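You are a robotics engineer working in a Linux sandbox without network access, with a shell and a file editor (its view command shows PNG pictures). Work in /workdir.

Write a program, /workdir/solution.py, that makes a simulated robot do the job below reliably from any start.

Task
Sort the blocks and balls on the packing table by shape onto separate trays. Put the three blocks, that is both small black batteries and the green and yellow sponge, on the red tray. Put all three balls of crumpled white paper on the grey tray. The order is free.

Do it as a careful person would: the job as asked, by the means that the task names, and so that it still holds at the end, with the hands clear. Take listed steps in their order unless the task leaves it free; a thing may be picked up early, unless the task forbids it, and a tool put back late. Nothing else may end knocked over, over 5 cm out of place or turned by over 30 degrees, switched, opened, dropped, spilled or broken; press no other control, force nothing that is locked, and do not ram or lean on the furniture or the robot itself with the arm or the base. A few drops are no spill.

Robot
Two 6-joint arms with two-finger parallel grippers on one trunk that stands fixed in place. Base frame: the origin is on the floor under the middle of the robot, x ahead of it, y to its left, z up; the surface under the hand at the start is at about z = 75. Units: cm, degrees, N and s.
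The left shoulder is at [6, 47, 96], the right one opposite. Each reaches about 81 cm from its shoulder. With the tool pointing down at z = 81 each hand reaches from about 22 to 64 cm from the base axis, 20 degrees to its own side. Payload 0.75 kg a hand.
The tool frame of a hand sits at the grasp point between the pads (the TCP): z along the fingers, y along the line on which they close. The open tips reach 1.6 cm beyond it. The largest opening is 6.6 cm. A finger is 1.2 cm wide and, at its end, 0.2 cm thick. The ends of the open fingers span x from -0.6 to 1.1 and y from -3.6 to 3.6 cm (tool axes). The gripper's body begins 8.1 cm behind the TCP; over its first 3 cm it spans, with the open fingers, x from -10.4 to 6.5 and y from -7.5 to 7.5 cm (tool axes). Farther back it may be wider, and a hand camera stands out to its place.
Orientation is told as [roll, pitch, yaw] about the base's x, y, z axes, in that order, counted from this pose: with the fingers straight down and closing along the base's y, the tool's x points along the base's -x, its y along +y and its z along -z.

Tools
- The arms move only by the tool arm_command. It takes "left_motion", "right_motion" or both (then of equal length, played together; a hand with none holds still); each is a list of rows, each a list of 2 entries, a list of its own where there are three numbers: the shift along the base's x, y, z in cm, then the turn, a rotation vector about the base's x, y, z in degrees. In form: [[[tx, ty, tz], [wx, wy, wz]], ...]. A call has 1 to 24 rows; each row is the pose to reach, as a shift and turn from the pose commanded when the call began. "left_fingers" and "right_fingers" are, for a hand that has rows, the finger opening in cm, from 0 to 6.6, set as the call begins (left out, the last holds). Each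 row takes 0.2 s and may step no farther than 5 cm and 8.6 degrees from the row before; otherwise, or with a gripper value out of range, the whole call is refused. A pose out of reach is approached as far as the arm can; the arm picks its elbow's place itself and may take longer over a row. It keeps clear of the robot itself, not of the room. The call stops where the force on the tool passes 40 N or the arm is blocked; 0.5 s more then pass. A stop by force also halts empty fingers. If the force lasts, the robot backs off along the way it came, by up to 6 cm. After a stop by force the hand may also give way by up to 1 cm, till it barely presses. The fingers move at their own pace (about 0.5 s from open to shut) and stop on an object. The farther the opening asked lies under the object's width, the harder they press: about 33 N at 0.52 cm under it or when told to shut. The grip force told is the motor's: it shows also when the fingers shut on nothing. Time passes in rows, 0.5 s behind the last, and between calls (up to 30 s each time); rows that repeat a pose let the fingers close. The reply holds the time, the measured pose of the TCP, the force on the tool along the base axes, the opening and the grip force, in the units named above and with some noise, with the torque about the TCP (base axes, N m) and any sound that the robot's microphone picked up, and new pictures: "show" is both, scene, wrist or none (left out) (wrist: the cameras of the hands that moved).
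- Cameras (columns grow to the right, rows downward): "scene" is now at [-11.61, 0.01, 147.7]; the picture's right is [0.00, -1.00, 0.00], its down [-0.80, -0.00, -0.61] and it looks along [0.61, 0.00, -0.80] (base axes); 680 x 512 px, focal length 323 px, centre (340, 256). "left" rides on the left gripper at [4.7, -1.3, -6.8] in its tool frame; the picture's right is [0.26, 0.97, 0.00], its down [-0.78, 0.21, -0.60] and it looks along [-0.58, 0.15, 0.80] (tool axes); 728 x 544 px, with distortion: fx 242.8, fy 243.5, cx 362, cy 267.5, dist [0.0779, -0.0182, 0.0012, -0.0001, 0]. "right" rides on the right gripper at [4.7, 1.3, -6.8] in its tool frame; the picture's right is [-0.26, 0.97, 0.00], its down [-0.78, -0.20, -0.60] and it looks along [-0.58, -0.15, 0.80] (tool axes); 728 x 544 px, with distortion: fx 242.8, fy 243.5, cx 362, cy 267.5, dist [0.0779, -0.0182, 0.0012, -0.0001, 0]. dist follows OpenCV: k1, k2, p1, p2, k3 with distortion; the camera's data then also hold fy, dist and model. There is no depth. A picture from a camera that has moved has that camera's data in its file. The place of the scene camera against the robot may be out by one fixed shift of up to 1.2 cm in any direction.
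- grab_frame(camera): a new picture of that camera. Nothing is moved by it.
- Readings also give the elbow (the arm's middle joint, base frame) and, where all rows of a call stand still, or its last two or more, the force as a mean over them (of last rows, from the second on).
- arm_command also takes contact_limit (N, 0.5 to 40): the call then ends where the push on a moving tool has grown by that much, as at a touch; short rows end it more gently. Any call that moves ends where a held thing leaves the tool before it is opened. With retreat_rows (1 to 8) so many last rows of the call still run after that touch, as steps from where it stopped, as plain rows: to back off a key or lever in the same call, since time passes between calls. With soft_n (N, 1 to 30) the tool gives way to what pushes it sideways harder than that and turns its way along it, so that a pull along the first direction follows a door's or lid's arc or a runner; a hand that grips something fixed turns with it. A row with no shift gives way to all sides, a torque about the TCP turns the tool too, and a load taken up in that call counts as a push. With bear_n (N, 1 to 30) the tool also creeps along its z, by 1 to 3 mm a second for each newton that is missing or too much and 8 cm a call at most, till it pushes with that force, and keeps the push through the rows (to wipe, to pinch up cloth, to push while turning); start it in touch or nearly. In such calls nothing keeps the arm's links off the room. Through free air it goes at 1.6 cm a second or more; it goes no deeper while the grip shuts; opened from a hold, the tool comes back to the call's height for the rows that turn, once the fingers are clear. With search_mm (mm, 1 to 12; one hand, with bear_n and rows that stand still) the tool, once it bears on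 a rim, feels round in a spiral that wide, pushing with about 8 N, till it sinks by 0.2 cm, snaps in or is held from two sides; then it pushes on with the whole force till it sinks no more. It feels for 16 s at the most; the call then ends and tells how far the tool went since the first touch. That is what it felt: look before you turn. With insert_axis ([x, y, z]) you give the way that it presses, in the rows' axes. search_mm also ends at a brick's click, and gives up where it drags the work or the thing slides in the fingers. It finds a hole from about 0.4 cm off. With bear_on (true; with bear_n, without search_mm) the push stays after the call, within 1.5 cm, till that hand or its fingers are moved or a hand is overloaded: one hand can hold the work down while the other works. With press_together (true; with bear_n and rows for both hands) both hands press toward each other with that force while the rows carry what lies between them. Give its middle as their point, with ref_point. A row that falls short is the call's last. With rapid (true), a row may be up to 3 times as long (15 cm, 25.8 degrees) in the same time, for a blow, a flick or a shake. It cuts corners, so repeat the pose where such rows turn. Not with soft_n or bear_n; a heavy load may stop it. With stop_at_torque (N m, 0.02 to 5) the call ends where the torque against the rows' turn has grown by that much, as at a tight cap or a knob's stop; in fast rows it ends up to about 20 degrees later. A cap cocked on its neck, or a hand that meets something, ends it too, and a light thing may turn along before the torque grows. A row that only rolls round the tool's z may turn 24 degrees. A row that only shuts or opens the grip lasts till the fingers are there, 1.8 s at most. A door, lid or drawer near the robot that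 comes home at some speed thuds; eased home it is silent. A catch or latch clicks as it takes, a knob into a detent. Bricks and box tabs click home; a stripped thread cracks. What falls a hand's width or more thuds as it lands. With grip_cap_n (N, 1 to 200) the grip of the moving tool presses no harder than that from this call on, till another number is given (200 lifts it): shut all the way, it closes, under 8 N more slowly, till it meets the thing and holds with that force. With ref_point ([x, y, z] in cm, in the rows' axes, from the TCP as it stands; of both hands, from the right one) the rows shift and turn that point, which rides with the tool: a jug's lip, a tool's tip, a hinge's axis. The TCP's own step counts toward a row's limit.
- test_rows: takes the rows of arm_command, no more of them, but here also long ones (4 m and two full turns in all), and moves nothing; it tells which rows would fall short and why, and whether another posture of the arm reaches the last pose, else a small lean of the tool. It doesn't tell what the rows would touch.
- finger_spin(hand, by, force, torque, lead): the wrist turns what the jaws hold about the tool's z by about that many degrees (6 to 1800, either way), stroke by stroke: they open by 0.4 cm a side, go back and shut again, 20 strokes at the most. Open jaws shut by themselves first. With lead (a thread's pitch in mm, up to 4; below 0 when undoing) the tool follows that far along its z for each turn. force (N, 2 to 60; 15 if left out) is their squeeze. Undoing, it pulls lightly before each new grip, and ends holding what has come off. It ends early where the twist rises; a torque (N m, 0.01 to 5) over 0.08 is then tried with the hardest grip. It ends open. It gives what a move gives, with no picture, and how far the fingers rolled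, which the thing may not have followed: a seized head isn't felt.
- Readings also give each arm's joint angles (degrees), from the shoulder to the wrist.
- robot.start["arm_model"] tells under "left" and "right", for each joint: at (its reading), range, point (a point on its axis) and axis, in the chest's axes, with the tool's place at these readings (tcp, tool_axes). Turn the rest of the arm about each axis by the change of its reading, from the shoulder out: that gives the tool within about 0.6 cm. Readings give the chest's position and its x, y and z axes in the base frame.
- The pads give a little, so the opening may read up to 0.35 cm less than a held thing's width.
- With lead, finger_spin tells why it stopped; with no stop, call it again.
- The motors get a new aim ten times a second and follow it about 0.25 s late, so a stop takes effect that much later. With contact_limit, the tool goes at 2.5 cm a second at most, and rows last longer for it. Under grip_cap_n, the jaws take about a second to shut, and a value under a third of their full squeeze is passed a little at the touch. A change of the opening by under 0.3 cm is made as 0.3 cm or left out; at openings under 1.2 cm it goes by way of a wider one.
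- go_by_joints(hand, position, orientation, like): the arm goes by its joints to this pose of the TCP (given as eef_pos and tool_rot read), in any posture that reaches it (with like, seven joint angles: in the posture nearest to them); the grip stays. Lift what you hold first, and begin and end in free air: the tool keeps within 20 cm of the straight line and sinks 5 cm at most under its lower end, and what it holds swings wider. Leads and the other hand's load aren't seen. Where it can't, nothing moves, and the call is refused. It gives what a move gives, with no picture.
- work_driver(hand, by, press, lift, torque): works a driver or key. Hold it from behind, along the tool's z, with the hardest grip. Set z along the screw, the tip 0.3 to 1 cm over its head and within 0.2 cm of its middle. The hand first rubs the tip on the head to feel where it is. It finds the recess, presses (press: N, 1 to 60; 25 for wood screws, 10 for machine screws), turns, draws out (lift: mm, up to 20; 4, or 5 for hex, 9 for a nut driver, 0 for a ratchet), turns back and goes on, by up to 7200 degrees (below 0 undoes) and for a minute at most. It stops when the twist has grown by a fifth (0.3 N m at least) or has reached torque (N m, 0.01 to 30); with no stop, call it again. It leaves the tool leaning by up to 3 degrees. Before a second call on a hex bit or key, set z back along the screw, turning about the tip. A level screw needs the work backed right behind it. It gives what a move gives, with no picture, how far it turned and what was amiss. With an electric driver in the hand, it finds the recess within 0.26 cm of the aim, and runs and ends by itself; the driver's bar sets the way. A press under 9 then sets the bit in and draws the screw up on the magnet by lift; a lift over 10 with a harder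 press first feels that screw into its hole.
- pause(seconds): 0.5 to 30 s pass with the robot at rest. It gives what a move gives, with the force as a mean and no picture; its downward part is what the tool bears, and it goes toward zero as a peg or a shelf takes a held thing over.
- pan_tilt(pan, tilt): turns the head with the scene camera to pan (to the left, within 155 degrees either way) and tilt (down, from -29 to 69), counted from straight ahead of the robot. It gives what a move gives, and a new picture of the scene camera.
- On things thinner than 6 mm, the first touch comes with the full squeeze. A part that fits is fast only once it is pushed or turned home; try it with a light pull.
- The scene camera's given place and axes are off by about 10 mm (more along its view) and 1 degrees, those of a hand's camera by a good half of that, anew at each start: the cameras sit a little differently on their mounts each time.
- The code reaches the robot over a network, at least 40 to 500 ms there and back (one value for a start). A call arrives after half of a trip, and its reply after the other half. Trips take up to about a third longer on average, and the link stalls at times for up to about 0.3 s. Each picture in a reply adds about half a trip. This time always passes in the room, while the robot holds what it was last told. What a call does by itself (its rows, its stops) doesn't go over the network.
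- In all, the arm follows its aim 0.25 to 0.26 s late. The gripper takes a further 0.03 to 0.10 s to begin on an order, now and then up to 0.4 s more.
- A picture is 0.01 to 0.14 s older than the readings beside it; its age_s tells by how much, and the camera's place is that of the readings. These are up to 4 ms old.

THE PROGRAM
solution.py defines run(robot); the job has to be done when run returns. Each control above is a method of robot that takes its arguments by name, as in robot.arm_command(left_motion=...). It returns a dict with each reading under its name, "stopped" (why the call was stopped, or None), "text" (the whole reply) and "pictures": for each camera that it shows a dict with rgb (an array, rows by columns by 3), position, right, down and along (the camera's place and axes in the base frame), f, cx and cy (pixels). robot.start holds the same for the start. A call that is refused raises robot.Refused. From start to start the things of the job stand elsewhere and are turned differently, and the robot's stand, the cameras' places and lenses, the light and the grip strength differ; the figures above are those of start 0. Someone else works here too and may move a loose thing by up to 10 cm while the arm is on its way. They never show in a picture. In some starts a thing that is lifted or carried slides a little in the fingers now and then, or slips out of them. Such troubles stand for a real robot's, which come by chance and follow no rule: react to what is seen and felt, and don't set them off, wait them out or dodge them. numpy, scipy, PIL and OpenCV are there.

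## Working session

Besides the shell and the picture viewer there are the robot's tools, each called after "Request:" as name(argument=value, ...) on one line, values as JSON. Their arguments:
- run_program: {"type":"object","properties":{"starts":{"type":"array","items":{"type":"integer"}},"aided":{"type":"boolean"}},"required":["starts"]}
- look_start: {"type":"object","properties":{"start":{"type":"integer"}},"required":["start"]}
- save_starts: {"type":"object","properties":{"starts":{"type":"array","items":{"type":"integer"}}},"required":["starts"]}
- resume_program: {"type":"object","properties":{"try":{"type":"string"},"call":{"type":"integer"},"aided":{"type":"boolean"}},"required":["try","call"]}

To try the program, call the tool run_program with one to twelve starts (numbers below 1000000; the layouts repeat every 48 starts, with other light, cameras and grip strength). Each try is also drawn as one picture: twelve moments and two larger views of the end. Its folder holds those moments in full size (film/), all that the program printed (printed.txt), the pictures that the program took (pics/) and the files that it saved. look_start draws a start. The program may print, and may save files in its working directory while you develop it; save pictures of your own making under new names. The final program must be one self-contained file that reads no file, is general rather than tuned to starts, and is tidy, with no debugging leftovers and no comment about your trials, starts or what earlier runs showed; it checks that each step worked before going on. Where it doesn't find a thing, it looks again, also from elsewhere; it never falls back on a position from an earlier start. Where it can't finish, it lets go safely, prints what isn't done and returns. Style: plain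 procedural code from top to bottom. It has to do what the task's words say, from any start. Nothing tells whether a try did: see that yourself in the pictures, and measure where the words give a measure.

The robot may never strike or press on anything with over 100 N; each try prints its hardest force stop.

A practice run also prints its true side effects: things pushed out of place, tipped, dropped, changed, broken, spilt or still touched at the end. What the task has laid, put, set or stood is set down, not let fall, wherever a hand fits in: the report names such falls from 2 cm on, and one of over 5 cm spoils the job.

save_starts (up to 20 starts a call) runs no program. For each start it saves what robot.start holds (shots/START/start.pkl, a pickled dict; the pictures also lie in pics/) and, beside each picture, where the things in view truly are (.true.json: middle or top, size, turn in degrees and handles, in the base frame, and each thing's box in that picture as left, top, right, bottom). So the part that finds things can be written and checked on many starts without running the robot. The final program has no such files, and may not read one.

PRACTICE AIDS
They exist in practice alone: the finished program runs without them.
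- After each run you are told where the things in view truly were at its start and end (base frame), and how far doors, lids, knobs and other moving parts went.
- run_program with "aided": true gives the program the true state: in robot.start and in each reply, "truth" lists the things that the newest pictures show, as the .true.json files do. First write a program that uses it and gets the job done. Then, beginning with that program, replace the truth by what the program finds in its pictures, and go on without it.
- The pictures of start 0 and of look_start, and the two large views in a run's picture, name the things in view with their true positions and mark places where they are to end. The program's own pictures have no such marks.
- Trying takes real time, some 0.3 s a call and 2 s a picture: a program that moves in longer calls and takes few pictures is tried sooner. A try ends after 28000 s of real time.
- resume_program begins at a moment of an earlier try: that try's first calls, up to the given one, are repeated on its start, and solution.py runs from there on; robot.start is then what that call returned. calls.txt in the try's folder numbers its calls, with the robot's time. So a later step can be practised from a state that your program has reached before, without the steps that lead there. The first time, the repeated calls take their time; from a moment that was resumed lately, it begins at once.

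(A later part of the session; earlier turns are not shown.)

Request:
run_program(starts=[149,150,186,188,190,155,160,166], aided=true)

```text
start 149: the program ran to its end; ended at 582 s after 415 calls; force stops 0; side effects: none; picture: runs/034_start149/film.png
truly, at the start (base frame, cm): printer battery middle [28.1, -17.7, 76.5], turned 13.0 degrees; red tray top [64.3, -6.7, 75.3], turned -93.0 degrees; printer battery middle [27.6, 5.6, 76.5], turned -34.0 degrees; sponge middle [35.9, -31.1, 76.6]; crumpled wrapper middle [23.9, 20.0, 77.0], turned -66.0 degrees; grey tray top [58.0, 16.5, 75.4], turned -90.0 degrees; paper ball middle [38.4, -4.0, 77.2], turned -89.0 degrees; paper ball middle [40.3, 25.8, 77.2], turned 162.0 degrees; green pass sticker middle [50.0, 30.1, 75.1], turned -90.0 degrees; green pass sticker middle [55.0, 30.5, 75.1], turned -80.0 degrees; sticker sheet middle [55.0, 30.5, 75.0], turned -86.0 degrees; grey tray middle [58.0, 16.5, 76.5], turned -90.0 degrees; green pass sticker middle [60.0, 30.8, 75.1], turned -70.0 degrees; mailer box left flap middle [60.7, -20.4, 80.8], turned to 180.1 degrees (shut 0.0, open 180.0); long wrapped lamp middle [60.6, -27.3, 77.4], turned -89.0 degrees; short wrapped lamp middle [59.3, -32.3, 77.4], turned -88.0 degrees
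truly, at the end (base frame, cm): printer battery middle [54.9, -1.3, 76.9], turned -46.0 degrees; red tray top [64.3, -6.7, 75.3], turned -93.0 degrees; printer battery middle [53.7, -10.2, 76.9], turned -90.0 degrees; sponge middle [63.2, -7.0, 77.0]; crumpled wrapper middle [55.1, 21.6, 77.4], turned -16.0 degrees; grey tray top [58.0, 16.5, 75.4], turned -90.0 degrees; paper ball middle [61.3, 14.6, 77.7], turned -77.0 degrees; paper ball middle [52.0, 13.3, 77.7], turned 146.0 degrees; mailer box right flap middle [61.7, -47.4, 82.6], turned to 152.0 degrees (shut 0.0, open 180.0); parcel scale middle [59.5, 51.5, 75.9], turned -90.0 degrees; green pass sticker middle [50.0, 30.1, 75.1], turned -90.0 degrees; long wrapped lamp middle [61.8, -41.2, 77.4], turned -88.0 degrees; long wrapped lamp middle [61.1, -36.5, 77.4], turned -88.0 degrees; green pass sticker middle [55.0, 30.5, 75.1], turned -80.0 degrees; sticker sheet middle [55.0, 30.5, 75.0], turned -86.0 degrees; short wrapped lamp middle [59.3, -32.3, 77.4], turned -88.0 degrees
truly, parts that move: mailer box left flap turns from 0 (shut) to 180 (open) degrees: 180.1 at the start, 180.1 to 180.1 on the way, 180.1 at the end; mailer box right flap turns from 0 (shut) to 180 (open) degrees: 152 at the start, 152 to 152 on the way, 152 at the end; parcel scale tare button slides from 0 (shut) to 2 (open) mm: -0 at the start, -0 to -0 on the way, -0 at the end; mailer box lid turns from 0 (shut) to 180 (open) degrees: 180.4 at the start, 180.4 to 180.4 on the way, 180.4 at the end
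Done: the blocks are on the red tray, the balls on the grey tray.

start 150: the program ran to its end; ended at 470 s after 264 calls; force stops 0; side effects: none; picture: runs/034_start150/film.png
truly, at the start (base frame, cm): printer battery middle [29.8, -8.2, 76.5], turned -108.0 degrees; red tray top [64.6, -13.0, 75.3], turned -93.0 degrees; printer battery middle [28.7, 6.7, 76.5], turned -41.0 degrees; sponge middle [26.9, -39.9, 76.6]; crumpled wrapper middle [22.6, 18.0, 77.0], turned 24.0 degrees; grey tray top [53.0, 11.5, 75.4], turned -90.0 degrees; paper ball middle [42.0, -9.1, 77.2], turned 169.0 degrees; paper ball middle [34.8, 30.3, 77.2], turned 121.0 degrees; green pass sticker middle [45.0, 25.1, 75.1], turned -90.0 degrees; grey tray middle [53.0, 11.5, 76.5], turned -90.0 degrees; green pass sticker middle [50.0, 25.5, 75.1], turned -80.0 degrees; sticker sheet middle [50.0, 25.5, 75.0], turned -86.0 degrees; mailer box left flap middle [55.7, -25.4, 80.8], turned to 180.1 degrees (shut 0.0, open 180.0); green pass sticker middle [55.0, 25.8, 75.1], turned -70.0 degrees; parcel scale tare button middle [43.8, 39.0, 76.9], slid to -0.0 (shut 0.0, open 0.2); long wrapped lamp middle [55.6, -32.3, 77.4], turned -89.0 degrees
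truly, at the end (base frame, cm): printer battery middle [51.3, -14.2, 76.9], turned 0.0 degrees; red tray top [63.6, -12.7, 75.3], turned -94.0 degrees; printer battery middle [53.7, -5.3, 76.9], turned -72.0 degrees; sponge middle [59.5, -11.6, 77.0]; crumpled wrapper middle [56.1, 15.2, 77.4], turned 133.0 degrees; grey tray top [53.1, 11.5, 75.3], turned -90.0 degrees; paper ball middle [48.6, 8.0, 77.6], turned -176.0 degrees; paper ball middle [46.8, 15.9, 77.6], turned 89.0 degrees; mailer box right flap middle [56.7, -52.4, 82.6], turned to 152.0 degrees (shut 0.0, open 180.0); parcel scale middle [54.5, 46.5, 75.9], turned -90.0 degrees; long wrapped lamp middle [56.8, -46.2, 77.4], turned -88.0 degrees; long wrapped lamp middle [56.1, -41.5, 77.4], turned -88.0 degrees; short wrapped lamp middle [54.3, -37.3, 77.4], turned -88.0 degrees; mailer box middle [55.9, -39.2, 78.0], turned -88.0 degrees; long wrapped lamp middle [55.6, -32.3, 77.4], turned -89.0 degrees; green pass sticker middle [45.0, 25.2, 75.1], turned -90.0 degrees
truly, parts that move: mailer box left flap turns from 0 (shut) to 180 (open) degrees: 180.1 at the start, 180.1 to 180.1 on the way, 180.1 at the end; parcel scale tare button slides from 0 (shut) to 2 (open) mm: -0 at the start, -0 to -0 on the way, -0 at the end; mailer box right flap turns from 0 (shut) to 180 (open) degrees: 152 at the start, 152 to 152 on the way, 152 at the end; mailer box lid turns from 0 (shut) to 180 (open) degrees: 180.4 at the start, 180.4 to 180.4 on the way, 180.4 at the end
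Done: the blocks are on the red tray, the balls on the grey tray.

start 186: the program ran to its end; ended at 470 s after 266 calls; force stops 0; side effects: none; picture: runs/034_start186/film.png
truly, at the start (base frame, cm): printer battery middle [24.8, -21.6, 76.5], turned 155.0 degrees; red tray top [56.1, -18.3, 75.3], turned -97.0 degrees; printer battery middle [26.6, 1.4, 76.5], turned 50.0 degrees; sponge middle [29.9, -45.3, 76.6]; crumpled wrapper middle [28.2, 23.1, 77.0], turned -101.0 degrees; grey tray top [58.0, 6.5, 75.4], turned -90.0 degrees; paper ball middle [26.8, -7.1, 77.2], turned 13.0 degrees; paper ball middle [36.8, 29.3, 77.2], turned -158.0 degrees; red tray middle [56.1, -18.3, 77.5], turned -97.0 degrees; green pass sticker middle [50.0, 20.1, 75.1], turned -90.0 degrees; mailer box left flap middle [60.7, -30.4, 80.8], turned to 180.1 degrees (shut 0.0, open 180.0); green pass sticker middle [55.0, 20.5, 75.1], turned -80.0 degrees; sticker sheet middle [55.0, 20.5, 75.0], turned -86.0 degrees; parcel scale tare button middle [48.7, 34.1, 76.9], slid to -0.0 (shut 0.0, open 0.2); grey tray middle [58.0, 6.5, 76.5], turned -90.0 degrees; green pass sticker middle [60.0, 20.8, 75.1], turned -70.0 degrees
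truly, at the end (base frame, cm): printer battery middle [46.0, -11.7, 76.9], turned 172.0 degrees; red tray top [56.1, -18.3, 75.3], turned -97.0 degrees; printer battery middle [45.7, -20.4, 76.9], turned -97.0 degrees; sponge middle [55.0, -16.3, 77.0]; crumpled wrapper middle [53.7, 4.6, 77.4], turned -35.0 degrees; grey tray top [57.7, 7.2, 75.4], turned -90.0 degrees; paper ball middle [62.5, 10.6, 77.7], turned 17.0 degrees; paper ball middle [52.1, 13.0, 77.7], turned 153.0 degrees; mailer box right flap middle [61.7, -57.4, 82.6], turned to 152.0 degrees (shut 0.0, open 180.0); short wrapped lamp middle [59.3, -42.3, 77.4], turned -88.0 degrees; long wrapped lamp middle [61.1, -46.5, 77.4], turned -88.0 degrees; long wrapped lamp middle [61.8, -51.1, 77.4], turned -88.0 degrees; mailer box middle [61.0, -44.2, 78.0], turned -88.0 degrees; parcel scale middle [59.5, 41.5, 75.9], turned -90.0 degrees; long wrapped lamp middle [60.6, -37.3, 77.4], turned -89.0 degrees; mailer box left flap middle [60.7, -30.4, 80.8], turned to 180.1 degrees (shut 0.0, open 180.0)
truly, parts that move: mailer box left flap turns from 0 (shut) to 180 (open) degrees: 180.1 at the start, 180.1 to 180.1 on the way, 180.1 at the end; parcel scale tare button slides from 0 (shut) to 2 (open) mm: -0 at the start, -0 to -0 on the way, -0 at the end; mailer box right flap turns from 0 (shut) to 180 (open) degrees: 152 at the start, 152 to 152 on the way, 152 at the end
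Done: the blocks are on the red tray, the balls on the grey tray.

start 188: the program ran to its end; ended at 392 s after 239 calls; force stops 0; side effects: none; picture: runs/034_start188/film.png
truly, at the start (base frame, cm): printer battery middle [26.8, -17.8, 76.5], turned 47.0 degrees; red tray top [66.3, -12.7, 75.3], turned 91.0 degrees; printer battery middle [43.2, 0.1, 76.5], turned -149.0 degrees; sponge middle [39.6, -38.4, 76.6]; crumpled wrapper middle [28.5, 22.1, 77.0], turned 98.0 degrees; grey tray top [63.0, 11.5, 75.4], turned -90.0 degrees; paper ball middle [41.6, -9.0, 77.2], turned -40.0 degrees; paper ball middle [34.7, 33.4, 77.2], turned 25.0 degrees; green pass sticker middle [55.0, 25.1, 75.1], turned -90.0 degrees
truly, at the end (base frame, cm): printer battery middle [54.8, -7.4, 76.9], turned -56.0 degrees; red tray top [66.3, -12.7, 75.3], turned 91.0 degrees; printer battery middle [54.5, -16.1, 76.9], turned 110.0 degrees; sponge middle [62.4, -11.0, 77.0]; crumpled wrapper middle [63.2, 15.7, 77.4], turned 148.0 degrees; grey tray top [62.1, 11.7, 75.3], turned -90.0 degrees; paper ball middle [54.2, 9.4, 77.6], turned -2.0 degrees; paper ball middle [54.5, 17.0, 77.6], turned -21.0 degrees; mailer box right flap middle [66.7, -52.4, 82.6], turned to 152.0 degrees (shut 0.0, open 180.0); parcel scale middle [64.5, 46.5, 75.9], turned -90.0 degrees; long wrapped lamp middle [66.8, -46.2, 77.4], turned -88.0 degrees; short wrapped lamp middle [64.3, -37.3, 77.4], turned -88.0 degrees; long wrapped lamp middle [66.1, -41.5, 77.4], turned -88.0 degrees
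truly, parts that move: mailer box right flap turns from 0 (shut) to 180 (open) degrees: 152 at the start, 152 to 152 on the way, 152 at the end; mailer box left flap turns from 0 (shut) to 180 (open) degrees: 180.1 at the start, 180.1 to 180.1 on the way, 180.1 at the end; parcel scale tare button slides from 0 (shut) to 2 (open) mm: -0 at the start, -0 to -0 on the way, -0 at the end
Done: the blocks are on the red tray, the balls on the grey tray.

start 190: the program ran to its end; ended at 369 s after 246 calls; force stops 0; side effects: none; picture: runs/034_start190/film.png
truly, at the start (base frame, cm): printer battery middle [40.4, -23.9, 76.5], turned -6.0 degrees; red tray top [64.7, -11.3, 75.3], turned -90.0 degrees; printer battery middle [31.3, -1.0, 76.5], turned -59.0 degrees; sponge middle [28.3, -26.0, 76.6]; crumpled wrapper middle [38.6, 12.0, 77.0], turned 173.0 degrees; grey tray top [63.0, 11.5, 75.4], turned -90.0 degrees; paper ball middle [40.1, -2.4, 77.2], turned 112.0 degrees; paper ball middle [35.1, 22.8, 77.2], turned 137.0 degrees; mailer box left flap middle [65.7, -25.4, 80.8], turned to 180.1 degrees (shut 0.0, open 180.0); red tray middle [64.7, -11.3, 77.5], turned -90.0 degrees; green pass sticker middle [55.0, 25.1, 75.1], turned -90.0 degrees; long wrapped lamp middle [65.6, -32.3, 77.4], turned -89.0 degrees; short wrapped lamp middle [64.3, -37.3, 77.4], turned -88.0 degrees; grey tray middle [63.0, 11.5, 76.5], turned -90.0 degrees; green pass sticker middle [60.0, 25.5, 75.1], turned -80.0 degrees; sticker sheet middle [60.0, 25.5, 75.0], turned -86.0 degrees
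truly, at the end (base frame, cm): printer battery middle [61.9, -12.0, 76.9], turned -56.0 degrees; red tray top [64.7, -11.3, 75.3], turned -90.0 degrees; printer battery middle [53.7, -14.9, 76.9], turned -87.0 degrees; sponge middle [54.0, -5.2, 77.0]; crumpled wrapper middle [57.1, 7.7, 77.4], turned 144.0 degrees; grey tray top [62.7, 11.6, 75.4], turned -90.0 degrees; paper ball middle [63.1, 14.7, 77.7], turned 124.0 degrees; paper ball middle [56.0, 15.8, 77.7], turned 118.0 degrees; mailer box right flap middle [66.7, -52.4, 82.6], turned to 152.0 degrees (shut 0.0, open 180.0); parcel scale middle [64.5, 46.5, 75.9], turned -90.0 degrees; long wrapped lamp middle [66.8, -46.2, 77.4], turned -88.0 degrees; short wrapped lamp middle [64.3, -37.3, 77.4], turned -88.0 degrees; long wrapped lamp middle [66.1, -41.5, 77.4], turned -88.0 degrees
truly, parts that move: mailer box left flap turns from 0 (shut) to 180 (open) degrees: 180.1 at the start, 180.1 to 180.1 on the way, 180.1 at the end; mailer box right flap turns from 0 (shut) to 180 (open) degrees: 152 at the start, 152 to 152 on the way, 152 at the end; mailer box lid turns from 0 (shut) to 180 (open) degrees: 180.4 at the start, 180.4 to 180.4 on the way, 180.4 at the end
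Done: the blocks are on the red tray, the balls on the grey tray.

start 155: the program ran to its end; ended at 451 s after 283 calls; force stops 0; side effects: none; picture: runs/034_start155/film.png
truly, at the start (base frame, cm): printer battery middle [28.3, -26.6, 76.5], turned -4.0 degrees; red tray top [60.0, -10.0, 75.3], turned -90.0 degrees; printer battery middle [34.7, 14.1, 76.5], turned 116.0 degrees; sponge middle [38.4, -41.6, 76.6]; crumpled wrapper middle [28.8, 25.6, 77.0], turned 148.0 degrees; grey tray top [58.0, 11.5, 75.4], turned -90.0 degrees; paper ball middle [34.4, -5.7, 77.2], turned -116.0 degrees; paper ball middle [42.3, 26.6, 77.2], turned -172.0 degrees; mailer box left flap middle [60.7, -25.4, 80.8], turned to 180.1 degrees (shut 0.0, open 180.0); red tray middle [60.0, -10.0, 77.5], turned -90.0 degrees; green pass sticker middle [50.0, 25.1, 75.1], turned -90.0 degrees; long wrapped lamp middle [60.6, -32.3, 77.4], turned -89.0 degrees; grey tray middle [58.0, 11.5, 76.5], turned -90.0 degrees; short wrapped lamp middle [59.3, -37.3, 77.4], turned -88.0 degrees
truly, at the end (base frame, cm): printer battery middle [48.5, -12.5, 76.9], turned -3.0 degrees; red tray top [60.0, -10.0, 75.3], turned -90.0 degrees; printer battery middle [55.9, -4.6, 76.9], turned 131.0 degrees; sponge middle [58.3, -12.7, 77.0]; crumpled wrapper middle [53.7, 7.5, 77.4], turned 161.0 degrees; grey tray top [58.0, 11.5, 75.4], turned -90.0 degrees; paper ball middle [62.8, 15.0, 77.7], turned -76.0 degrees; paper ball middle [52.4, 15.8, 77.7], turned 150.0 degrees; mailer box right flap middle [61.7, -52.4, 82.6], turned to 152.0 degrees (shut 0.0, open 180.0); parcel scale middle [59.5, 46.5, 75.9], turned -90.0 degrees; long wrapped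 lamp middle [61.8, -46.2, 77.4], turned -88.0 degrees; long wrapped lamp middle [61.1, -41.5, 77.4], turned -88.0 degrees; short wrapped lamp middle [59.3, -37.3, 77.4], turned -88.0 degrees; mailer box middle [60.9, -39.2, 78.0], turned -88.0 degrees; long wrapped lamp middle [60.6, -32.3, 77.4], turned -89.0 degrees; green pass sticker middle [50.0, 25.1, 75.1], turned -90.0 degrees
truly, parts that move: mailer box left flap turns from 0 (shut) to 180 (open) degrees: 180.1 at the start, 180.1 to 180.1 on the way, 180.1 at the end; parcel scale tare button slides from 0 (shut) to 2 (open) mm: -0 at the start, -0 to -0 on the way, -0 at the end; mailer box right flap turns from 0 (shut) to 180 (open) degrees: 152 at the start, 152 to 152 on the way, 152 at the end; mailer box lid turns from 0 (shut) to 180 (open) degrees: 180.4 at the start, 180.4 to 180.4 on the way, 180.4 at the end
Done: the blocks are on the red tray, the balls on the grey tray.

start 160: the program ran to its end; ended at 381 s after 254 calls; force stops 0; side effects: none; picture: runs/034_start160/film.png
truly, at the start (base frame, cm): printer battery middle [31.7, -12.9, 76.5], turned -8.0 degrees; red tray top [60.0, -10.0, 75.3], turned -90.0 degrees; printer battery middle [26.6, 14.0, 76.5], turned -136.0 degrees; sponge middle [41.0, -38.7, 76.6]; crumpled wrapper middle [41.2, 9.7, 77.0], turned 101.0 degrees; grey tray top [58.0, 11.5, 75.4], turned -90.0 degrees; paper ball middle [32.6, 1.8, 77.2], turned -76.0 degrees; paper ball middle [30.8, 29.9, 77.2], turned -123.0 degrees; mailer box left flap middle [60.7, -25.4, 80.8], turned to 180.1 degrees (shut 0.0, open 180.0); red tray middle [60.0, -10.0, 77.5], turned -90.0 degrees; long wrapped lamp middle [60.6, -32.3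, 77.4], turned -89.0 degrees; short wrapped lamp middle [59.3, -37.3, 77.4], turned -88.0 degrees; mailer box middle [60.9, -39.2, 78.0], turned -88.0 degrees; long wrapped lamp middle [61.1, -41.5, 77.4], turned -88.0 degrees; green pass sticker middle [50.0, 25.1, 75.1], turned -90.0 degrees; grey tray middle [58.0, 11.5, 76.5], turned -90.0 degrees
truly, at the end (base frame, cm): printer battery middle [49.1, -13.5, 76.9], turned 0.0 degrees; red tray top [60.0, -10.0, 75.3], turned -90.0 degrees; printer battery middle [49.7, -4.8, 76.9], turned 105.0 degrees; sponge middle [57.5, -12.3, 77.0]; crumpled wrapper middle [52.0, 6.8, 77.4], turned 161.0 degrees; grey tray top [58.0, 11.5, 75.4], turned -90.0 degrees; paper ball middle [51.8, 15.7, 77.7], turned -81.0 degrees; paper ball middle [60.5, 14.1, 77.7], turned -148.0 degrees; parcel scale tare button middle [48.8, 39.0, 76.9], slid to -0.0 (shut 0.0, open 0.2); mailer box right flap middle [61.7, -52.4, 82.6], turned to 152.0 degrees (shut 0.0, open 180.0); parcel scale middle [59.5, 46.5, 75.9], turned -90.0 degrees; long wrapped lamp middle [61.8, -46.2, 77.4], turned -88.0 degrees; long wrapped lamp middle [61.1, -41.5, 77.4], turned -88.0 degrees; short wrapped lamp middle [59.3, -37.3, 77.4], turned -88.0 degrees; mailer box middle [60.9, -39.2, 78.0], turned -88.0 degrees; green pass sticker middle [50.0, 25.1, 75.1], turned -90.0 degrees
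truly, parts that move: mailer box left flap turns from 0 (shut) to 180 (open) degrees: 180.1 at the start, 180.1 to 180.1 on the way, 180.1 at the end; mailer box right flap turns from 0 (shut) to 180 (open) degrees: 152 at the start, 152 to 152 on the way, 152 at the end; parcel scale tare button slides from 0 (shut) to 2 (open) mm: -0 at the start, -0 to -0 on the way, -0 at the end
Done: the blocks are on the red tray, the balls on the grey tray.

start 166: the program ran to its end; ended at 408 s after 273 calls; force stops 0; side effects: none; picture: runs/034_start166/film.png
truly, at the start (base frame, cm): printer battery middle [29.8, -12.1, 76.5], turned -177.0 degrees; red tray top [60.0, -10.0, 75.3], turned -90.0 degrees; printer battery middle [38.0, 14.7, 76.5], turned 139.0 degrees; sponge middle [38.4, -37.2, 76.6]; crumpled wrapper middle [29.8, 14.2, 77.0], turned 81.0 degrees; grey tray top [58.0, 11.5, 75.4], turned -90.0 degrees; paper ball middle [26.1, 0.3, 77.2], turned -132.0 degrees; paper ball middle [37.8, 40.0, 77.2], turned 56.0 degrees; mailer box left flap middle [60.7, -25.4, 80.8], turned to 180.1 degrees (shut 0.0, open 180.0); red tray middle [60.0, -10.0, 77.5], turned -90.0 degrees; long wrapped lamp middle [60.6, -32.3, 77.4], turned -89.0 degrees; short wrapped lamp middle [59.3, -37.3, 77.4], turned -88.0 degrees; green pass sticker middle [50.0, 25.1, 75.1], turned -90.0 degrees; mailer box middle [60.9, -39.2, 78.0], turned -88.0 degrees; long wrapped lamp middle [61.1, -41.5, 77.4], turned -88.0 degrees; grey tray middle [58.0, 11.5, 76.5], turned -90.0 degrees
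truly, at the end (base frame, cm): printer battery middle [49.3, -14.4, 76.9], turned 90.0 degrees; red tray top [60.0, -10.0, 75.3], turned -90.0 degrees; printer battery middle [50.4, -6.0, 76.9], turned 119.0 degrees; sponge middle [58.8, -9.6, 77.0]; crumpled wrapper middle [53.3, 8.4, 77.4], turned 157.0 degrees; grey tray top [57.8, 11.9, 75.4], turned -90.0 degrees; paper ball middle [51.7, 17.7, 77.7], turned -154.0 degrees; paper ball middle [60.4, 14.4, 77.7], turned 5.0 degrees; mailer box right flap middle [61.7, -52.4, 82.6], turned to 152.0 degrees (shut 0.0, open 180.0); parcel scale middle [59.5, 46.5, 75.9], turned -90.0 degrees; long wrapped lamp middle [61.8, -46.2, 77.4], turned -88.0 degrees; long wrapped lamp middle [61.1, -41.5, 77.4], turned -88.0 degrees; short wrapped lamp middle [59.3, -37.3, 77.4], turned -88.0 degrees; mailer box middle [60.9, -39.2, 78.0], turned -88.0 degrees; long wrapped lamp middle [60.6, -32.3, 77.4], turned -89.0 degrees; green pass sticker middle [50.0, 25.1, 75.1], turned -90.0 degrees
truly, parts that move: mailer box left flap turns from 0 (shut) to 180 (open) degrees: 180.1 at the start, 180.1 to 180.1 on the way, 180.1 at the end; mailer box right flap turns from 0 (shut) to 180 (open) degrees: 152 at the start, 152 to 152 on the way, 152 at the end; parcel scale tare button slides from 0 (shut) to 2 (open) mm: -0 at the start, -0 to -0 on the way, -0 at the end; mailer box lid turns from 0 (shut) to 180 (open) degrees: 180.4 at the start, 180.4 to 180.4 on the way, 180.4 at the end
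Done: the blocks are on the red tray, the balls on the grey tray.
```

```bash
cd /workdir && mkdir -p old6 && cp parts/* old6/ && python3 dev/ev.py 034_start149 034_start150 034_start186 034_start188 034_start190 034_start155 034_start160 034_start166 | cut -c1-190; python3 dev/sv.py 034_start149 034_start150 034_start186 034_start188 034_start190 034_start155 034_start160 034_start166 | grep -v == | cut -c1-200
```

```text
== 034_start149
51 ball[38.06,-3.53]y16 left o0 1.5 grip [316,12,0] put [60.1,14.5] [-31,20,0] s-0.04 w4.1>3.8 s0.06 ball>61.3,14.6,77.7
83 ball[39.92,26.44]y15 left o0 0.1 grip [345,0,0] put [51.7,13.2] [-31,4,0] s0.05 w3.69>3.5 s0.01 ball>52.0,13.3,77.7
229 sponge[35.36,-30.74]y-22 right o2.4 6.6 grip [-22,16,0] put [62.8,-6] [28,32,0] s-0.0 TAKE! sponge>39.1,-32.8,76.6
260 battery[27.11,6.02]y56 right o0 2.3 grip [56,12,10] put [53.5,-10.6] [-2,16,0] s0.02 w4.14>4.1 s0.02 battery>53.7,-10.2,76.9
289 battery[27.81,-17.45]y-77 right o0 4.7 grip [103,24,0] put [55.3,-1.5] [43,30,0] s-0.13 w3.95>3.95 s0.09 battery>54.9,-1.3,76.9
320 long ball[23.08,20.63]y-62 left o0 3.6 grip [-62,-2,-20] put [54.7,21.6] [-16,0,0] s-0.05 w3.95>3.65 s0.05 wrapper>55.1,21.6,77.4
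415 sponge[38.73,-32.39]y-38 right o2.4 8.3 grip [-38,32,0] put [64.1,-6.8] [28,34,0] s-0.13 w4.03>3.61 s0.18 sponge>63.2,-7.0,77.0
== 034_start150
47 battery[27.96,7.12]y46 right o0 2.4 grip [46,16,0] put [53.7,-6.2] [11,22,0] s0.16 w4.0>3.96 s0.14 battery>54.3,-5.1,76.9 red>64.4,-12.5,75.3
78 ball[34.57,30.83]y50 left o0 0.1 grip [365,0,0] put [46.6,16] [-32,0,0] s-0.03 w4.03>3.74 s-0.19 ball>46.7,15.9,77.7
112 battery[28.84,-7.47]y-19 right o0 0.6 grip [-19,4,0] put [52,-14.6] [86,4,0] s-0.06 w3.96>3.96 s0.15 battery>51.3,-14.2,76.9 battery>53.7,-5.3,76.9 red>63.6,-12.7,75.3
142 long ball[21.62,18.43]y17 left o0 1.3 grip [197,14,0] put [56.4,15] [-47,12,0] s-0.09 w4.0>3.74 s0.17 wrapper>56.0,15.2,77.4
230 sponge[25.38,-38.06]y-77 right o2.4 1.8 grip [103,16,0] put [60,-11.9] [26,18,0] s0.05 w4.4>4.11 s0.06 sponge>59.5,-11.6,77.0
264 ball[41.15,-8.34]y-14 left o0 2.1 grip [316,28,0] put [48.5,8.2] [-47,6,0] s0.2 w3.96>3.7 s0.01 ball>48.6,8.0,77.6
== 034_start186
46 long ball[28.53,24.25]y78 left o0 2.4 grip [258,20,0] put [53.9,4.5] [-32,24,0] s0.24 w3.8>3.7 s-0.05 wrapper>54.0,4.0,77.4
77 ball[37.25,30.26]y30 left o0 1.3 grip [360,2,0] put [52.1,13] [-47,6,0] s-0.07 w3.73>3.63 s-0.07 wrapper>53.7,4.6,77.4 grey>57.7,7.2,75.4 ball>52.1,13.0,77.7
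113 battery[26.53,2.79]y-41 right o0 0.3 grip [139,0,0] put [45.4,-20] [-9,0,0] s0.24 w3.98>3.98 s0.12 battery>45.7,-20.4,76.9
147 ball[26.75,-5.61]y-9 left o0 2.3 grip [321,6,0] put [60.9,11.9] [-31,26,0] s-0.24 w3.82>3.54 s0.28 ball>62.5,10.6,77.7
236 sponge[29.19,-43.19]y66 right o2.4 0.7 grip [246,4,0] put [56,-15.2] [36,4,0] s0.11 w4.58>4.44 s0.24 sponge>55.0,-16.3,77.0
266 battery[24.3,-19.72]y70 right o0 1 grip [70,0,10] put [46,-10.8] [81,0,0] s0.03 w4.16>4.16 s0.24 battery>46.0,-11.7,76.9
== 034_start188
50 ball[40.25,-8.7]y-27 left o0 2.7 grip [288,28,0] put [55.9,8.8] [-31,20,0] s0.04 w3.96>3.67 s-0.29 ball>55.0,9.2,77.7
81 ball[33.43,33.55]y17 left o0 1.3 grip [362,2,0] put [55.2,17.3] [-46,6,0] s-0.04 w3.94>3.66 s0.01 grey>62.1,11.7,75.3 ball>54.2,9.4,77.6 ball>54.5,17.0,77.6
111 battery[25.66,-17.59]y-43 right o0 2 grip [137,16,0] put [55.1,-7.6] [32,20,0] s-0.09 w3.95>3.95 s0.12 battery>54.8,-7.4,76.9
146 battery[41.9,0.14]y-55 right o0 1.3 grip [125,4,-10] put [54.8,-16] [18,6,0] s-0.03 w4.21>4.18 s-0.06 battery>54.5,-16.1,76.9
209 sponge[38.3,-37.71]y-84 right o2.4 3.1 grip [96,20,0] put [63,-11.5] [32,26,0] s0.03 w3.73>3.42 s0.15 sponge>62.4,-11.0,77.0
239 long ball[27.2,22]y-82 left o0 3.7 grip [-82,16,0] put [63.4,16] [-31,26,0] s0.08 w3.82>3.72 s0.25 wrapper>63.2,15.7,77.4
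== 034_start190
48 long ball[37.19,12.23]y-1 left o0 2 grip [-1,18,0] put [56.6,8.7] [-31,22,0] s0.17 w3.86>3.61 s0.04 wrapper>57.4,7.6,77.4
79 battery[29.91,-0.6]y32 right o0 0.3 grip [32,4,0] put [53.2,-15.4] [1,4,0] s0.2 w3.96>3.96 s0.01 battery>53.7,-14.9,76.9
111 ball[38.5,-1.66]y-12 left o0 2 grip [318,10,0] put [62.5,15.6] [-32,26,0] s0.1 w4.03>3.82 s-0.17 ball>63.4,14.6,77.7
141 ball[33.76,22.7]y8 left o0 0.5 grip [338,2,0] put [55.5,16.6] [-47,8,0] s0.17 w3.86>3.54 s0.21 ball>56.0,15.8,77.7
170 battery[38.9,-22.96]y-90 right o0 3.4 grip [90,22,0] put [62.2,-13.2] [31,28,0] s0.27 w3.98>3.98 s0.73 battery>61.9,-12.0,76.9
246 sponge[27.25,-25.11]y-24 right o2.4 4.2 grip [156,14,0] put [54.4,-5.6] [16,18,0] s-0.08 w4.19>4.03 s-0.17 sponge>54.0,-5.2,77.0
== 034_start155
45 long ball[29.51,25.04]y-30 left o0 1.7 grip [-30,12,0] put [53.7,7.4] [-16,20,0] s-0.11 w3.93>3.66 s-0.25 wrapper>53.7,7.5,77.4
55 battery[28.25,-26.19]y86 right o0 0.3 grip [86,0,0] put [49,-13.7] [89,0,0] SIGHT! HOME_IN! TAKE! battery>24.4,-34.2,76.5
87 ball[43.19,25.84]y9 left o0 0 grip [354,0,0] put [52.5,15.8] [-46,2,0] s0.02 w3.6>3.56 s0.02 ball>52.4,15.8,77.7
117 battery[24.32,-33.66]y84 right o0 1.1 grip [84,0,10] put [49,-13.7] [89,0,0] s0.14 w4.19>4.19 s0.05 battery>48.5,-12.5,76.9
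148 battery[34.77,13.49]y26 right o0 5.1 grip [26,30,10] put [54.7,-5.4] [44,24,0] s0.0 w4.29>4.16 s0.17 battery>55.9,-4.6,76.9
181 ball[34.44,-5.86]y6 left o0 2 grip [306,12,0] put [61.5,14.9] [-16,24,0] s0.14 w4.16>3.8 s0.45 ball>62.8,15.0,77.7
283 sponge[37.97,-40.91]y27 right o2.4 1.2 grip [27,6,0] put [58.8,-12.4] [29,14,0] s0.03 w4.42>4.26 s-0.15 sponge>58.3,-12.7,77.0
== 034_start160
48 long ball[40.99,8.82]y-75 left o0 4.2 grip [-75,16,10] put [52.2,7] [-17,18,0] s-0.04 w3.78>3.63 s0.25 wrapper>52.0,6.8,77.4
58 battery[31.22,-13.01]y83 right o0 0.2 grip [83,0,0] put [49.3,-15.4] [-0,0,0] SIGHT! HOME_IN! TAKE! battery>37.8,-11.7,76.5
88 battery[37.46,-11.91]y85 right o0 0.3 grip [85,0,0] put [49.2,-14] [89,0,0] s-0.01 w3.95>3.95 s0.07 battery>49.1,-13.5,76.9
121 ball[32.14,1.26]y1 left o0 0.1 grip [331,0,0] put [51.6,15.4] [-46,0,0] s-0.23 w4.06>3.84 s-0.19 ball>51.8,15.7,77.7
151 ball[30.6,28.54]y37 left o0 1.3 grip [352,4,0] put [59.9,14.5] [-31,20,0] s0.05 w3.76>3.62 s0.26 ball>60.5,14.1,77.7
222 sponge[40.4,-38.43]y-29 right o2.4 0.9 grip [-29,12,0] put [58.3,-12] [29,14,0] s-0.07 w4.32>4.7 s0.26 sponge>57.5,-12.3,77.0
254 battery[26.28,13.11]y-45 right o0 3.8 grip [135,22,-10] put [50,-4.9] [15,18,0] s0.13 w4.22>4.13 s-0.02 battery>49.7,-4.8,76.9
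== 034_start166
47 ball[37.48,41.18]y34 left o0 1.1 grip [379,4,0] put [59.6,14.4] [-32,20,0] s0.11 w4.06>3.71 s0.05 ball>60.6,14.0,77.7
77 battery[29.68,-10.85]y-87 right o0 0.2 grip [93,0,0] put [49.4,-13.9] [0,0,0] s-0.03 w3.97>3.97 s-0.1 battery>49.4,-14.4,76.9
110 long ball[29.68,15.4]y79 left o0 2.3 grip [259,12,10] put [53.1,8.9] [-17,16,0] s-0.06 w3.89>3.65 s0.16 wrapper>53.5,8.0,77.4
143 ball[25.76,1.52]y3 left o0 0.1 grip [333,0,0] put [51.8,17.4] [-46,0,0] s0.0 w4.18>3.92 s0.02 wrapper>53.3,8.4,77.4 grey>57.8,11.9,75.4 ball>51.7,17.7,77.7 ball>60.4,14.4,77.7
211 sponge[38.64,-36.73]y-9 right o2.4 2.2 grip [-9,12,0] put [59.2,-9] [30,20,0] s-0.07 w4.35>4.21 s0.08 sponge>58.8,-9.6,77.0
243 battery[37.66,15.81]y49 left via=('left',0) o0 0.4 grip [229,0,0] put [29.5,-3] [-120,0,0] s-0.37 w3.97>3.97 s0.09 battery>28.8,-3.7,76.5
273 battery[28.67,-2.49]y58 right o0 1 grip [58,12,0] put [50.1,-5.4] [30,14,0] s-0.08 w3.94>3.94 s0.0 battery>50.4,-6.0,76.9
#84 [35.36,-30.74]y-22 right o2.4 6.6 grip [-22,16,0] (4.1 -0.03 t+0 m0.5) (4.0 -0.18 t+0 m0.5) (5.1 +0.03 t-2 m0.5) (4.9 +0.22 t-5 m0.4) (4.7 -0.21 t-0 m0.5) TAKE!n37
#321 [38.73,-32.39]y-38 right o2.4 8.3 grip [-38,32,0] (4.5 +0.07 t-4 m0.6) n18 end3.2 aim+0.08 w4.03
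#143 [25.38,-38.06]y-77 right o2.4 1.8 grip [103,16,0] (3.5 +0.04 t-2 m0.4) n17 end2.2 aim+0.08 w4.4
#148 [29.19,-43.19]y66 right o2.4 0.7 grip [246,4,0] (4.4 -0.02 t-2 m0.6) n18 end2.7 aim+0.08 w4.58
#147 [38.3,-37.71]y-84 right o2.4 3.1 grip [96,20,0] n9 end3.2 aim-0.06 w3.73
#171 [27.25,-25.11]y-24 right o2.4 4.2 grip [156,14,0] n10 end2.5 aim-0.06 w4.19
#182 [37.97,-40.91]y27 right o2.4 1.2 grip [27,6,0] (4.2 +0.11 t+1 m0.5) (3.7 -0.10 t-2 m0.4) n25 end2.5 aim-0.13 w4.42
#152 [40.4,-38.43]y-29 right o2.4 0.9 grip [-29,12,0] n10 end2.8 aim-0.06 w4.32
#144 [38.64,-36.73]y-9 right o2.4 2.2 grip [-9,12,0] n10 end2.5 aim-0.06 w4.35
```

```bash
cd /workdir && awk '/PLAN sponge/{n++} n==1' runs/034_start149/trace.txt | grep -n "SLIDE\|SIGHT\|HOME" | head -45 | cut -c1-170; grep FIT_MOUNT runs/034_start149/trace.txt; cat dev/v9.py
```

```text
7:SIGHT sponge[35.33, -31.21]y-23 s4.0 v1.00 c48/6
11:SIGHT sponge[35.72, -31.43]y-24 s4.0 v1.00 c49/6
12:HOME_IN ([35.71, -31.44], [-24.0, 16.0, 0.0])
25:SLIDE 1.0 [8.42, -0.1, -0.02, -0.06, 0.0, 0.48, 0.28] [20.9, 3.0] ([35.9, -31.1, 76.6], -22, 78.2)
32:SLIDE 1.0 [7.72, 0.09, -0.08, -0.06, 0.0, 0.04, 0.48] [23.7, 3.2] ([35.9, -31.1, 76.6], -22, 78.2)
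36:SLIDE 1.0 [6.93, 0.09, 0.08, -0.06, 0.0, -0.02, 0.38] [27.0, 3.5] ([35.9, -31.1, 76.6], -22, 78.2)
45:SLIDE 1.0 [6.23, -0.02, 0.5, -0.06, 0.0, -0.04, 0.45] [30.5, 3.9] ([35.9, -31.1, 76.6], -22, 78.2)
48:SLIDE 1.0 [5.59, 0.02, -0.44, -0.06, 0.0, -0.04, 0.38] [33.3, 4.1] ([35.9, -31.1, 76.6], -22, 78.2)
51:SLIDE 1.0 [4.89, -0.04, -0.44, -0.06, 0.0, -0.11, 0.29] [36.2, 4.3] ([35.9, -31.1, 76.6], -22, 78.2)
56:SLIDE 1.0 [4.48, 0.11, 2.67, -0.06, 0.0, 0.24, 0.39] [37.9, 4.2] ([36.2, -31.1, 76.6], -20, 78.2)
60:SLIDE 1.0 [4.13, -0.03, 0.13, -0.06, 0.0, 0.49, 0.41] [39.0, 4.2] ([36.7, -31.2, 76.6], -20, 78.2)
64:SLIDE 1.0 [7.48, 0.25, -2.43, -0.2, 0.0, 0.19, 0.3] [24.6, 3.3] ([36.7, -31.1, 76.6], -23, 78.2)
70:SLIDE 1.0 [6.76, 0.02, -0.17, -0.2, 0.0, -0.06, 0.33] [28.0, 3.6] ([36.7, -31.1, 76.6], -23, 78.2)
79:SLIDE 1.0 [6.18, 0.1, -0.51, -0.2, 0.0, -0.03, 0.49] [30.8, 3.8] ([36.7, -31.1, 76.6], -23, 78.2)
82:SLIDE 1.0 [5.46, 0.06, -0.25, -0.2, 0.0, -0.04, 0.34] [33.8, 4.1] ([36.7, -31.1, 76.6], -23, 78.2)
85:SLIDE 1.0 [4.85, 0.01, -0.03, -0.2, 0.0, -0.07, 0.23] [36.3, 4.2] ([36.7, -31.1, 76.6], -23, 78.2)
90:SLIDE 1.0 [4.15, -0.06, 1.24, -0.2, 0.0, 0.03, 0.32] [38.9, 4.2] ([36.8, -31.1, 76.6], -22, 78.2)
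94:SLIDE 1.0 [3.96, -0.18, 0.27, -0.2, 0.0, 0.5, 0.45] [39.6, 4.2] ([37.2, -31.5, 76.6], -22, 78.2)
98:SLIDE 1.0 [7.54, -0.18, -1.24, -0.34, 0.0, 0.21, 0.31] [24.6, 3.3] ([37.2, -31.4, 76.6], -24, 78.2)
102:SLIDE 1.0 [6.79, -0.01, -0.07, -0.34, 0.0, -0.04, 0.12] [27.7, 3.5] ([37.2, -31.4, 76.6], -24, 78.2)
106:SLIDE 1.0 [5.97, 0.05, -0.59, -0.34, 0.0, -0.06, 0.25] [31.4, 3.8] ([37.2, -31.4, 76.6], -24, 78.2)
110:SLIDE 1.0 [5.19, 0.01, -0.63, -0.34, 0.0, -0.02, 0.36] [35.0, 4.1] ([37.2, -31.4, 76.6], -24, 78.2)
113:SLIDE 1.0 [5.07, 0.03, -1.78, -0.34, 0.0, 0.48, 0.28] [35.3, 4.1] ([37.5, -31.8, 76.6], -26, 78.2)
116:SLIDE 1.0 [6.99, -0.3, 1.13, -0.27, 0.0, 0.06, 0.34] [27.3, 3.6] ([37.5, -31.8, 76.6], -26, 78.2)
119:SLIDE 1.0 [6.42, 0.17, -0.21, -0.27, 0.0, -0.04, 0.48] [29.5, 3.6] ([37.5, -31.8, 76.6], -26, 78.2)
125:SLIDE 1.0 [5.66, -0.05, -0.15, -0.27, 0.0, -0.02, 0.29] [33.0, 4.0] ([37.5, -31.8, 76.6], -26, 78.2)
129:SLIDE 1.0 [5.13, 0.22, -2.13, -0.27, 0.0, 0.14, 0.25] [34.9, 4.0] ([37.7, -31.9, 76.6], -28, 78.2)
132:SLIDE 1.0 [4.88, 0.22, -4.66, -0.27, 0.0, 0.38, 0.4] [36.2, 4.1] ([38.0, -32.2, 76.6], -32, 78.2)
135:SLIDE 1.0 [7.15, -0.19, 0.7, -0.2, 0.0, 0.18, 0.27] [26.5, 3.5] ([38.0, -32.2, 76.6], -32, 78.2)
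138:SLIDE 1.0 [6.56, 0.02, 0.1, -0.2, 0.0, -0.03, 0.28] [28.9, 3.7] ([38.0, -32.2, 76.6], -32, 78.2)
144:SLIDE 1.0 [5.8, 0.1, -0.06, -0.2, 0.0, 0.0, 0.48] [32.5, 4.0] ([38.0, -32.2, 76.6], -32, 78.2)
149:SLIDE 1.0 [4.97, 0.17, -1.44, -0.2, 0.0, -0.06, 0.34] [35.8, 4.1] ([38.1, -32.2, 76.6], -34, 78.2)
154:SLIDE 1.0 [4.65, -0.21, -0.5, -0.2, 0.0, 0.45, 0.31] [37.1, 4.3] ([38.4, -32.7, 76.6], -36, 78.2)
157:SLIDE 1.0 [7.24, -0.15, 0.29, -0.13, 0.0, 0.19, 0.51] [26.2, 3.5] ([38.4, -32.7, 76.6], -36, 78.2)
163:SLIDE 1.0 [6.42, 0.0, 0.2, -0.13, 0.0, -0.02, 0.34] [29.6, 3.8] ([38.4, -32.7, 76.6], -36, 78.2)
166:SLIDE 1.0 [5.77, -0.11, 0.19, -0.13, 0.0, -0.04, 0.23] [32.4, 4.1] ([38.4, -32.7, 76.6], -36, 78.2)
169:SLIDE 1.0 [5.18, -0.08, -0.26, -0.13, 0.0, -0.04, 0.17] [34.9, 4.2] ([38.4, -32.7, 76.6], -36, 78.2)
172:SLIDE 1.0 [4.49, 0.05, -0.84, -0.13, 0.0, -0.12, 0.16] [37.7, 4.2] ([38.4, -32.7, 76.6], -36, 78.2)
177:SLIDE 1.0 [4.01, 0.04, 2.11, -0.13, 0.0, 0.3, 0.34] [39.4, 4.1] ([38.8, -32.7, 76.6], -33, 78.2)
186:SLIDE 1.0 [3.82, -0.07, 1.87, -0.13, 0.0, 0.43, 0.42] [40.0, 4.2] ([39.1, -32.9, 76.6], -32, 78.2)
197:SIGHT battery[27.33, 5.38]y57 s4.0 v0.99 c28/4
200:SIGHT battery[27.48, 5.26]y56 s4.0 v0.99 c28/4
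201:HOME_IN ([27.54, 5.22], [56.0, 12.0, 10.0])
238:SIGHT battery[28.22, -17.41]y-79 s4.0 v0.99 c30/4
241:SIGHT battery[28.33, -17.63]y-79 s4.0 v0.99 c30/5
FIT_MOUNT [0.36, 0.06, 1.39, 0.22, -0.03, 0.69]
FIT_MOUNT [0.38, 0.05, 1.41, 0.25, 0.15, 0.77]
FIT_MOUNT [0.38, -0.26, -0.92, 0.06, 0.25, -0.08]
FIT_MOUNT [0.36, -0.26, -0.92, 0.04, 0.15, -0.11]
FIT_MOUNT [0.35, 0.04, 1.41, 0.35, -0.07, 0.68]
FIT_MOUNT [0.36, 0.04, 1.41, 0.38, 0.01, 0.7]
FIT_MOUNT [0.36, -0.28, -0.92, 0.11, 0.14, -0.04]
FIT_MOUNT [0.36, -0.28, -0.92, 0.15, 0.12, -0.06]
"""hand picture with finger outline and sponge fit; run:idx"""
exec(open('/workdir/dev/lib.py').read())
ims=[]
for a in sys.argv[1:]:
    r,i=a.split(':'); i=int(i); c,p=pic(r,i); cam=view(r,i); rd=reading(r,i); tcp,axes=pose_of(rd,c)
    t=[t for t in truth(r,i) if t['name']=='sponge'][0]
    s={**KINDS['sponge'],'at':np.array(t['centre'][:2]),'yaw':tyaw(t)}
    for _ in range(2): s=fit_sponge(cam,s,tcp[:2])
    im=np.ascontiguousarray(cv2.resize(g8(cam['rgb'],.45),None,fx=2,fy=2))
    for q in finger_outline(cam,tcp,axes,rd[c+'_width'])[0]: cv2.circle(im,tuple((q*2+.5).astype(int)),1,(0,0,255),-1)
    C=box_corners(s['at'],s['yaw'],s['size'],[s['top']])[[0,1,3,2,0]]
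    P=project(cam,np.vstack([np.linspace(a,b,20) for a,b in zip(C,C[1:])]))
    for q in P: cv2.circle(im,tuple((q*2+.5).astype(int)),1,(255,0,255),-1)
    im=np.ascontiguousarray(im[100:800,280:1180]); cv2.putText(im,a[4:],(5,15),0,.5,(255,255,255)); ims.append(im); print(a,s['at'],s['yaw'],s['top'],tcp,t['centre'])
sheet('/tmp/a.png',ims,2)
```

```bash
cd /workdir && grep -h "^  #" runs/0[1-3]*/trace.txt | grep -E " w [0-9.]+ [-0-9.]+ +\S" | sed -E 's/.* w [0-9.]+ [-0-9.]+ +//' | sed -E 's/[0-9.]+/N/g' | sort | uniq -c | sort -rn | head -20; grep -c "CARRY False" runs/0*/trace.txt | grep -v ":0"
```

```text
     14 stopped in row N (right hand): the held thing left the tool; the commanded pose is now the measured one 
      3 ['heard: thud']
      1 stopped in row N (left hand): the held thing left the tool; the commanded pose is now the measured one 
runs/017_start10/trace.txt:1
runs/020_start2/trace.txt:1
```

```bash
cd /workdir && grep -H "left the tool\|thud" runs/0[1-3]*/trace.txt | cut -c1-200; sed -n '/PLAN/h;/CARRY False/{x;p;x}' runs/017_start10/trace.txt runs/020_start2/trace.txt | cut -c1-200
```

```text
runs/017_start10/trace.txt:  #164 r 3 [0.0, 0.0, 0.0] {'right_fingers': 6.6} -> [22.27, -30.44, 77.47] [9.0, 2.0, -1.0] F [4.0, 1.0, 6.0] w 6.56 0.0  ['heard: thud']
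runs/018_start4/trace.txt:  #218 r 11 [-5.6, -40.9, 6.1] {'right_fingers': 6.6} -> [32.7, -51.94, 103.97] [1.0, 0.0, 1.0] F [-2.0, 1.0, -9.0] w 6.58 0.1  ['heard: thud']
runs/019_start14/trace.txt:  #162 r 6 [0.0, 0.0, 0.0] {'right_fingers': 0.0} -> [55.36, -18.11, 81.6] [23.0, 5.0, -0.0] F [-14.0, -8.0, -1.0] w 0.0 0.0 stopped in row 1 (right hand): the held thing le
runs/019_start4/trace.txt:  #467 l 6 [0.0, 0.0, 0.0] {'left_fingers': 0.0} -> [61.05, 4.15, 82.1] [-30.0, 34.0, 1.0] F [-0.0, -0.0, 0.0] w 0.0 24.2 stopped in row 1 (left hand): the held thing left th
runs/020_start2/trace.txt:  #42 r 6 [0.0, 0.0, 0.0] {'grip_cap_n': 8, 'right_fingers': 0.0} -> [27.02, -34.93, 77.69] [92.0, 6.0, -0.0] F [0.0, -1.0, 4.0] w 1.51 0.0 stopped in row 5 (right hand): the
runs/020_start9/trace.txt:  #78 r 6 [0.0, 0.0, 0.0] {'grip_cap_n': 8, 'right_fingers': 0.0} -> [27.8, -30.11, 77.67] [129.0, -0.0, 0.0] F [-2.0, -1.0, 1.0] w 0.0 11.0 stopped in row 6 (right hand): th
runs/021_start9/trace.txt:  #319 r 6 [0.0, 0.0, 0.0] {'right_fingers': 0.0} -> [34.9, -24.41, 81.29] [75.0, 11.0, 1.0] F [4.0, 1.0, 1.0] w 1.12 0.1 stopped in row 1 (right hand): the held thing left t
runs/024_start2/trace.txt:  #19 r 8 [0.0, 0.0, 8.0]  -> [25.64, -31.8, 82.22] [93.0, 3.0, 2.0] F [0.0, 0.0, -0.0] w 0.0 3.5 stopped in row 5 (right hand): the held thing left the tool; the commanded p
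runs/024_start2/trace.txt:  #42 r 8 [0.0, 0.0, 8.0]  -> [23.78, -33.12, 82.07] [91.0, -2.0, 1.0] F [1.0, 1.0, 3.0] w 0.0 15.9 stopped in row 5 (right hand): the held thing left the tool; the commanded
runs/024_start2/trace.txt:  #62 r 8 [0.0, 0.0, 8.0]  -> [23.67, -33.57, 82.45] [97.0, -1.0, 1.0] F [-0.0, -0.0, 2.0] w 0.0 3.1 stopped in row 4 (right hand): the held thing left the tool; the commande
runs/024_start2/trace.txt:  #165 r 8 [0.0, 0.0, 8.0]  -> [21.79, -34.31, 82.18] [99.0, 6.0, 1.0] F [1.0, 3.0, 1.0] w 0.0 0.1 stopped in row 5 (right hand): the held thing left the tool; the commanded 
runs/025_start30/trace.txt:  #55 r 8 [0.0, 0.0, 8.0]  -> [40.25, -26.78, 81.38] [6.0, -4.0, -2.0] F [-2.0, -1.0, 0.0] w 0.0 26.2 stopped in row 7 (right hand): the held thing left the tool; the comman
runs/025_start30/trace.txt:  #113 r 8 [0.0, 0.0, 8.0]  -> [38.58, -27.53, 82.11] [9.0, -3.0, -1.0] F [-3.0, -1.0, 1.0] w 0.0 26.2 stopped in row 7 (right hand): the held thing left the tool; the comma
runs/025_start30/trace.txt:  #139 r 8 [0.0, 0.0, 8.0]  -> [37.7, -28.38, 82.18] [7.0, -3.0, -1.0] F [3.0, 1.0, 1.0] w 0.97 0.1 stopped in row 7 (right hand): the held thing left the tool; the commande
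runs/025_start30/trace.txt:  #168 r 8 [0.0, 0.0, 8.0]  -> [36.04, -29.66, 81.74] [8.0, -5.0, -2.0] F [3.0, 1.0, 1.0] w 0.0 14.0 stopped in row 8 (right hand): the held thing left the tool; the command
runs/026_start2/trace.txt:  #386 r 9 [-1.0, -25.3, 15.1] {'right_fingers': 6.6} -> [33.4, -51.52, 103.93] [1.0, 1.0, -1.0] F [-11.0, 2.0, -8.0] w 6.59 0.1  ['heard: thud']
runs/028_start28/trace.txt:  #133 r 6 [0.0, 0.0, 8.5]  -> [38.31, -18.19, 84.56] [-2.0, 11.0, -1.0] F [1.0, 2.0, 2.0] w 0.0 25.9 stopped in row 6 (right hand): the held thing left the tool; the comman
runs/029_start15/trace.txt:  #243 r 6 [0.0, 0.0, 8.4]  -> [30.45, 11.1, 83.11] [90.0, 22.0, 1.0] F [-11.0, -19.0, -1.0] w 0.0 11.0 stopped in row 6 (right hand): the held thing left the tool; the comm
PLAN sponge[29.14, -30.15]y6 s4.0 v1.00 c76/5 right via=right cost 0.2 grip [6.0, 0.0, 0.0] put [29.5, 1.5] [120.0, 0.0, 0.0]
PLAN sponge[24.69, -30.28]y-20 s4.0 v0.77 c54/4 right via=None o3.95 cost 1.1 grip [160.0, 6.0, 0.0] put [52.9, -5.7] [47.0, 8.0, 0.0]
```

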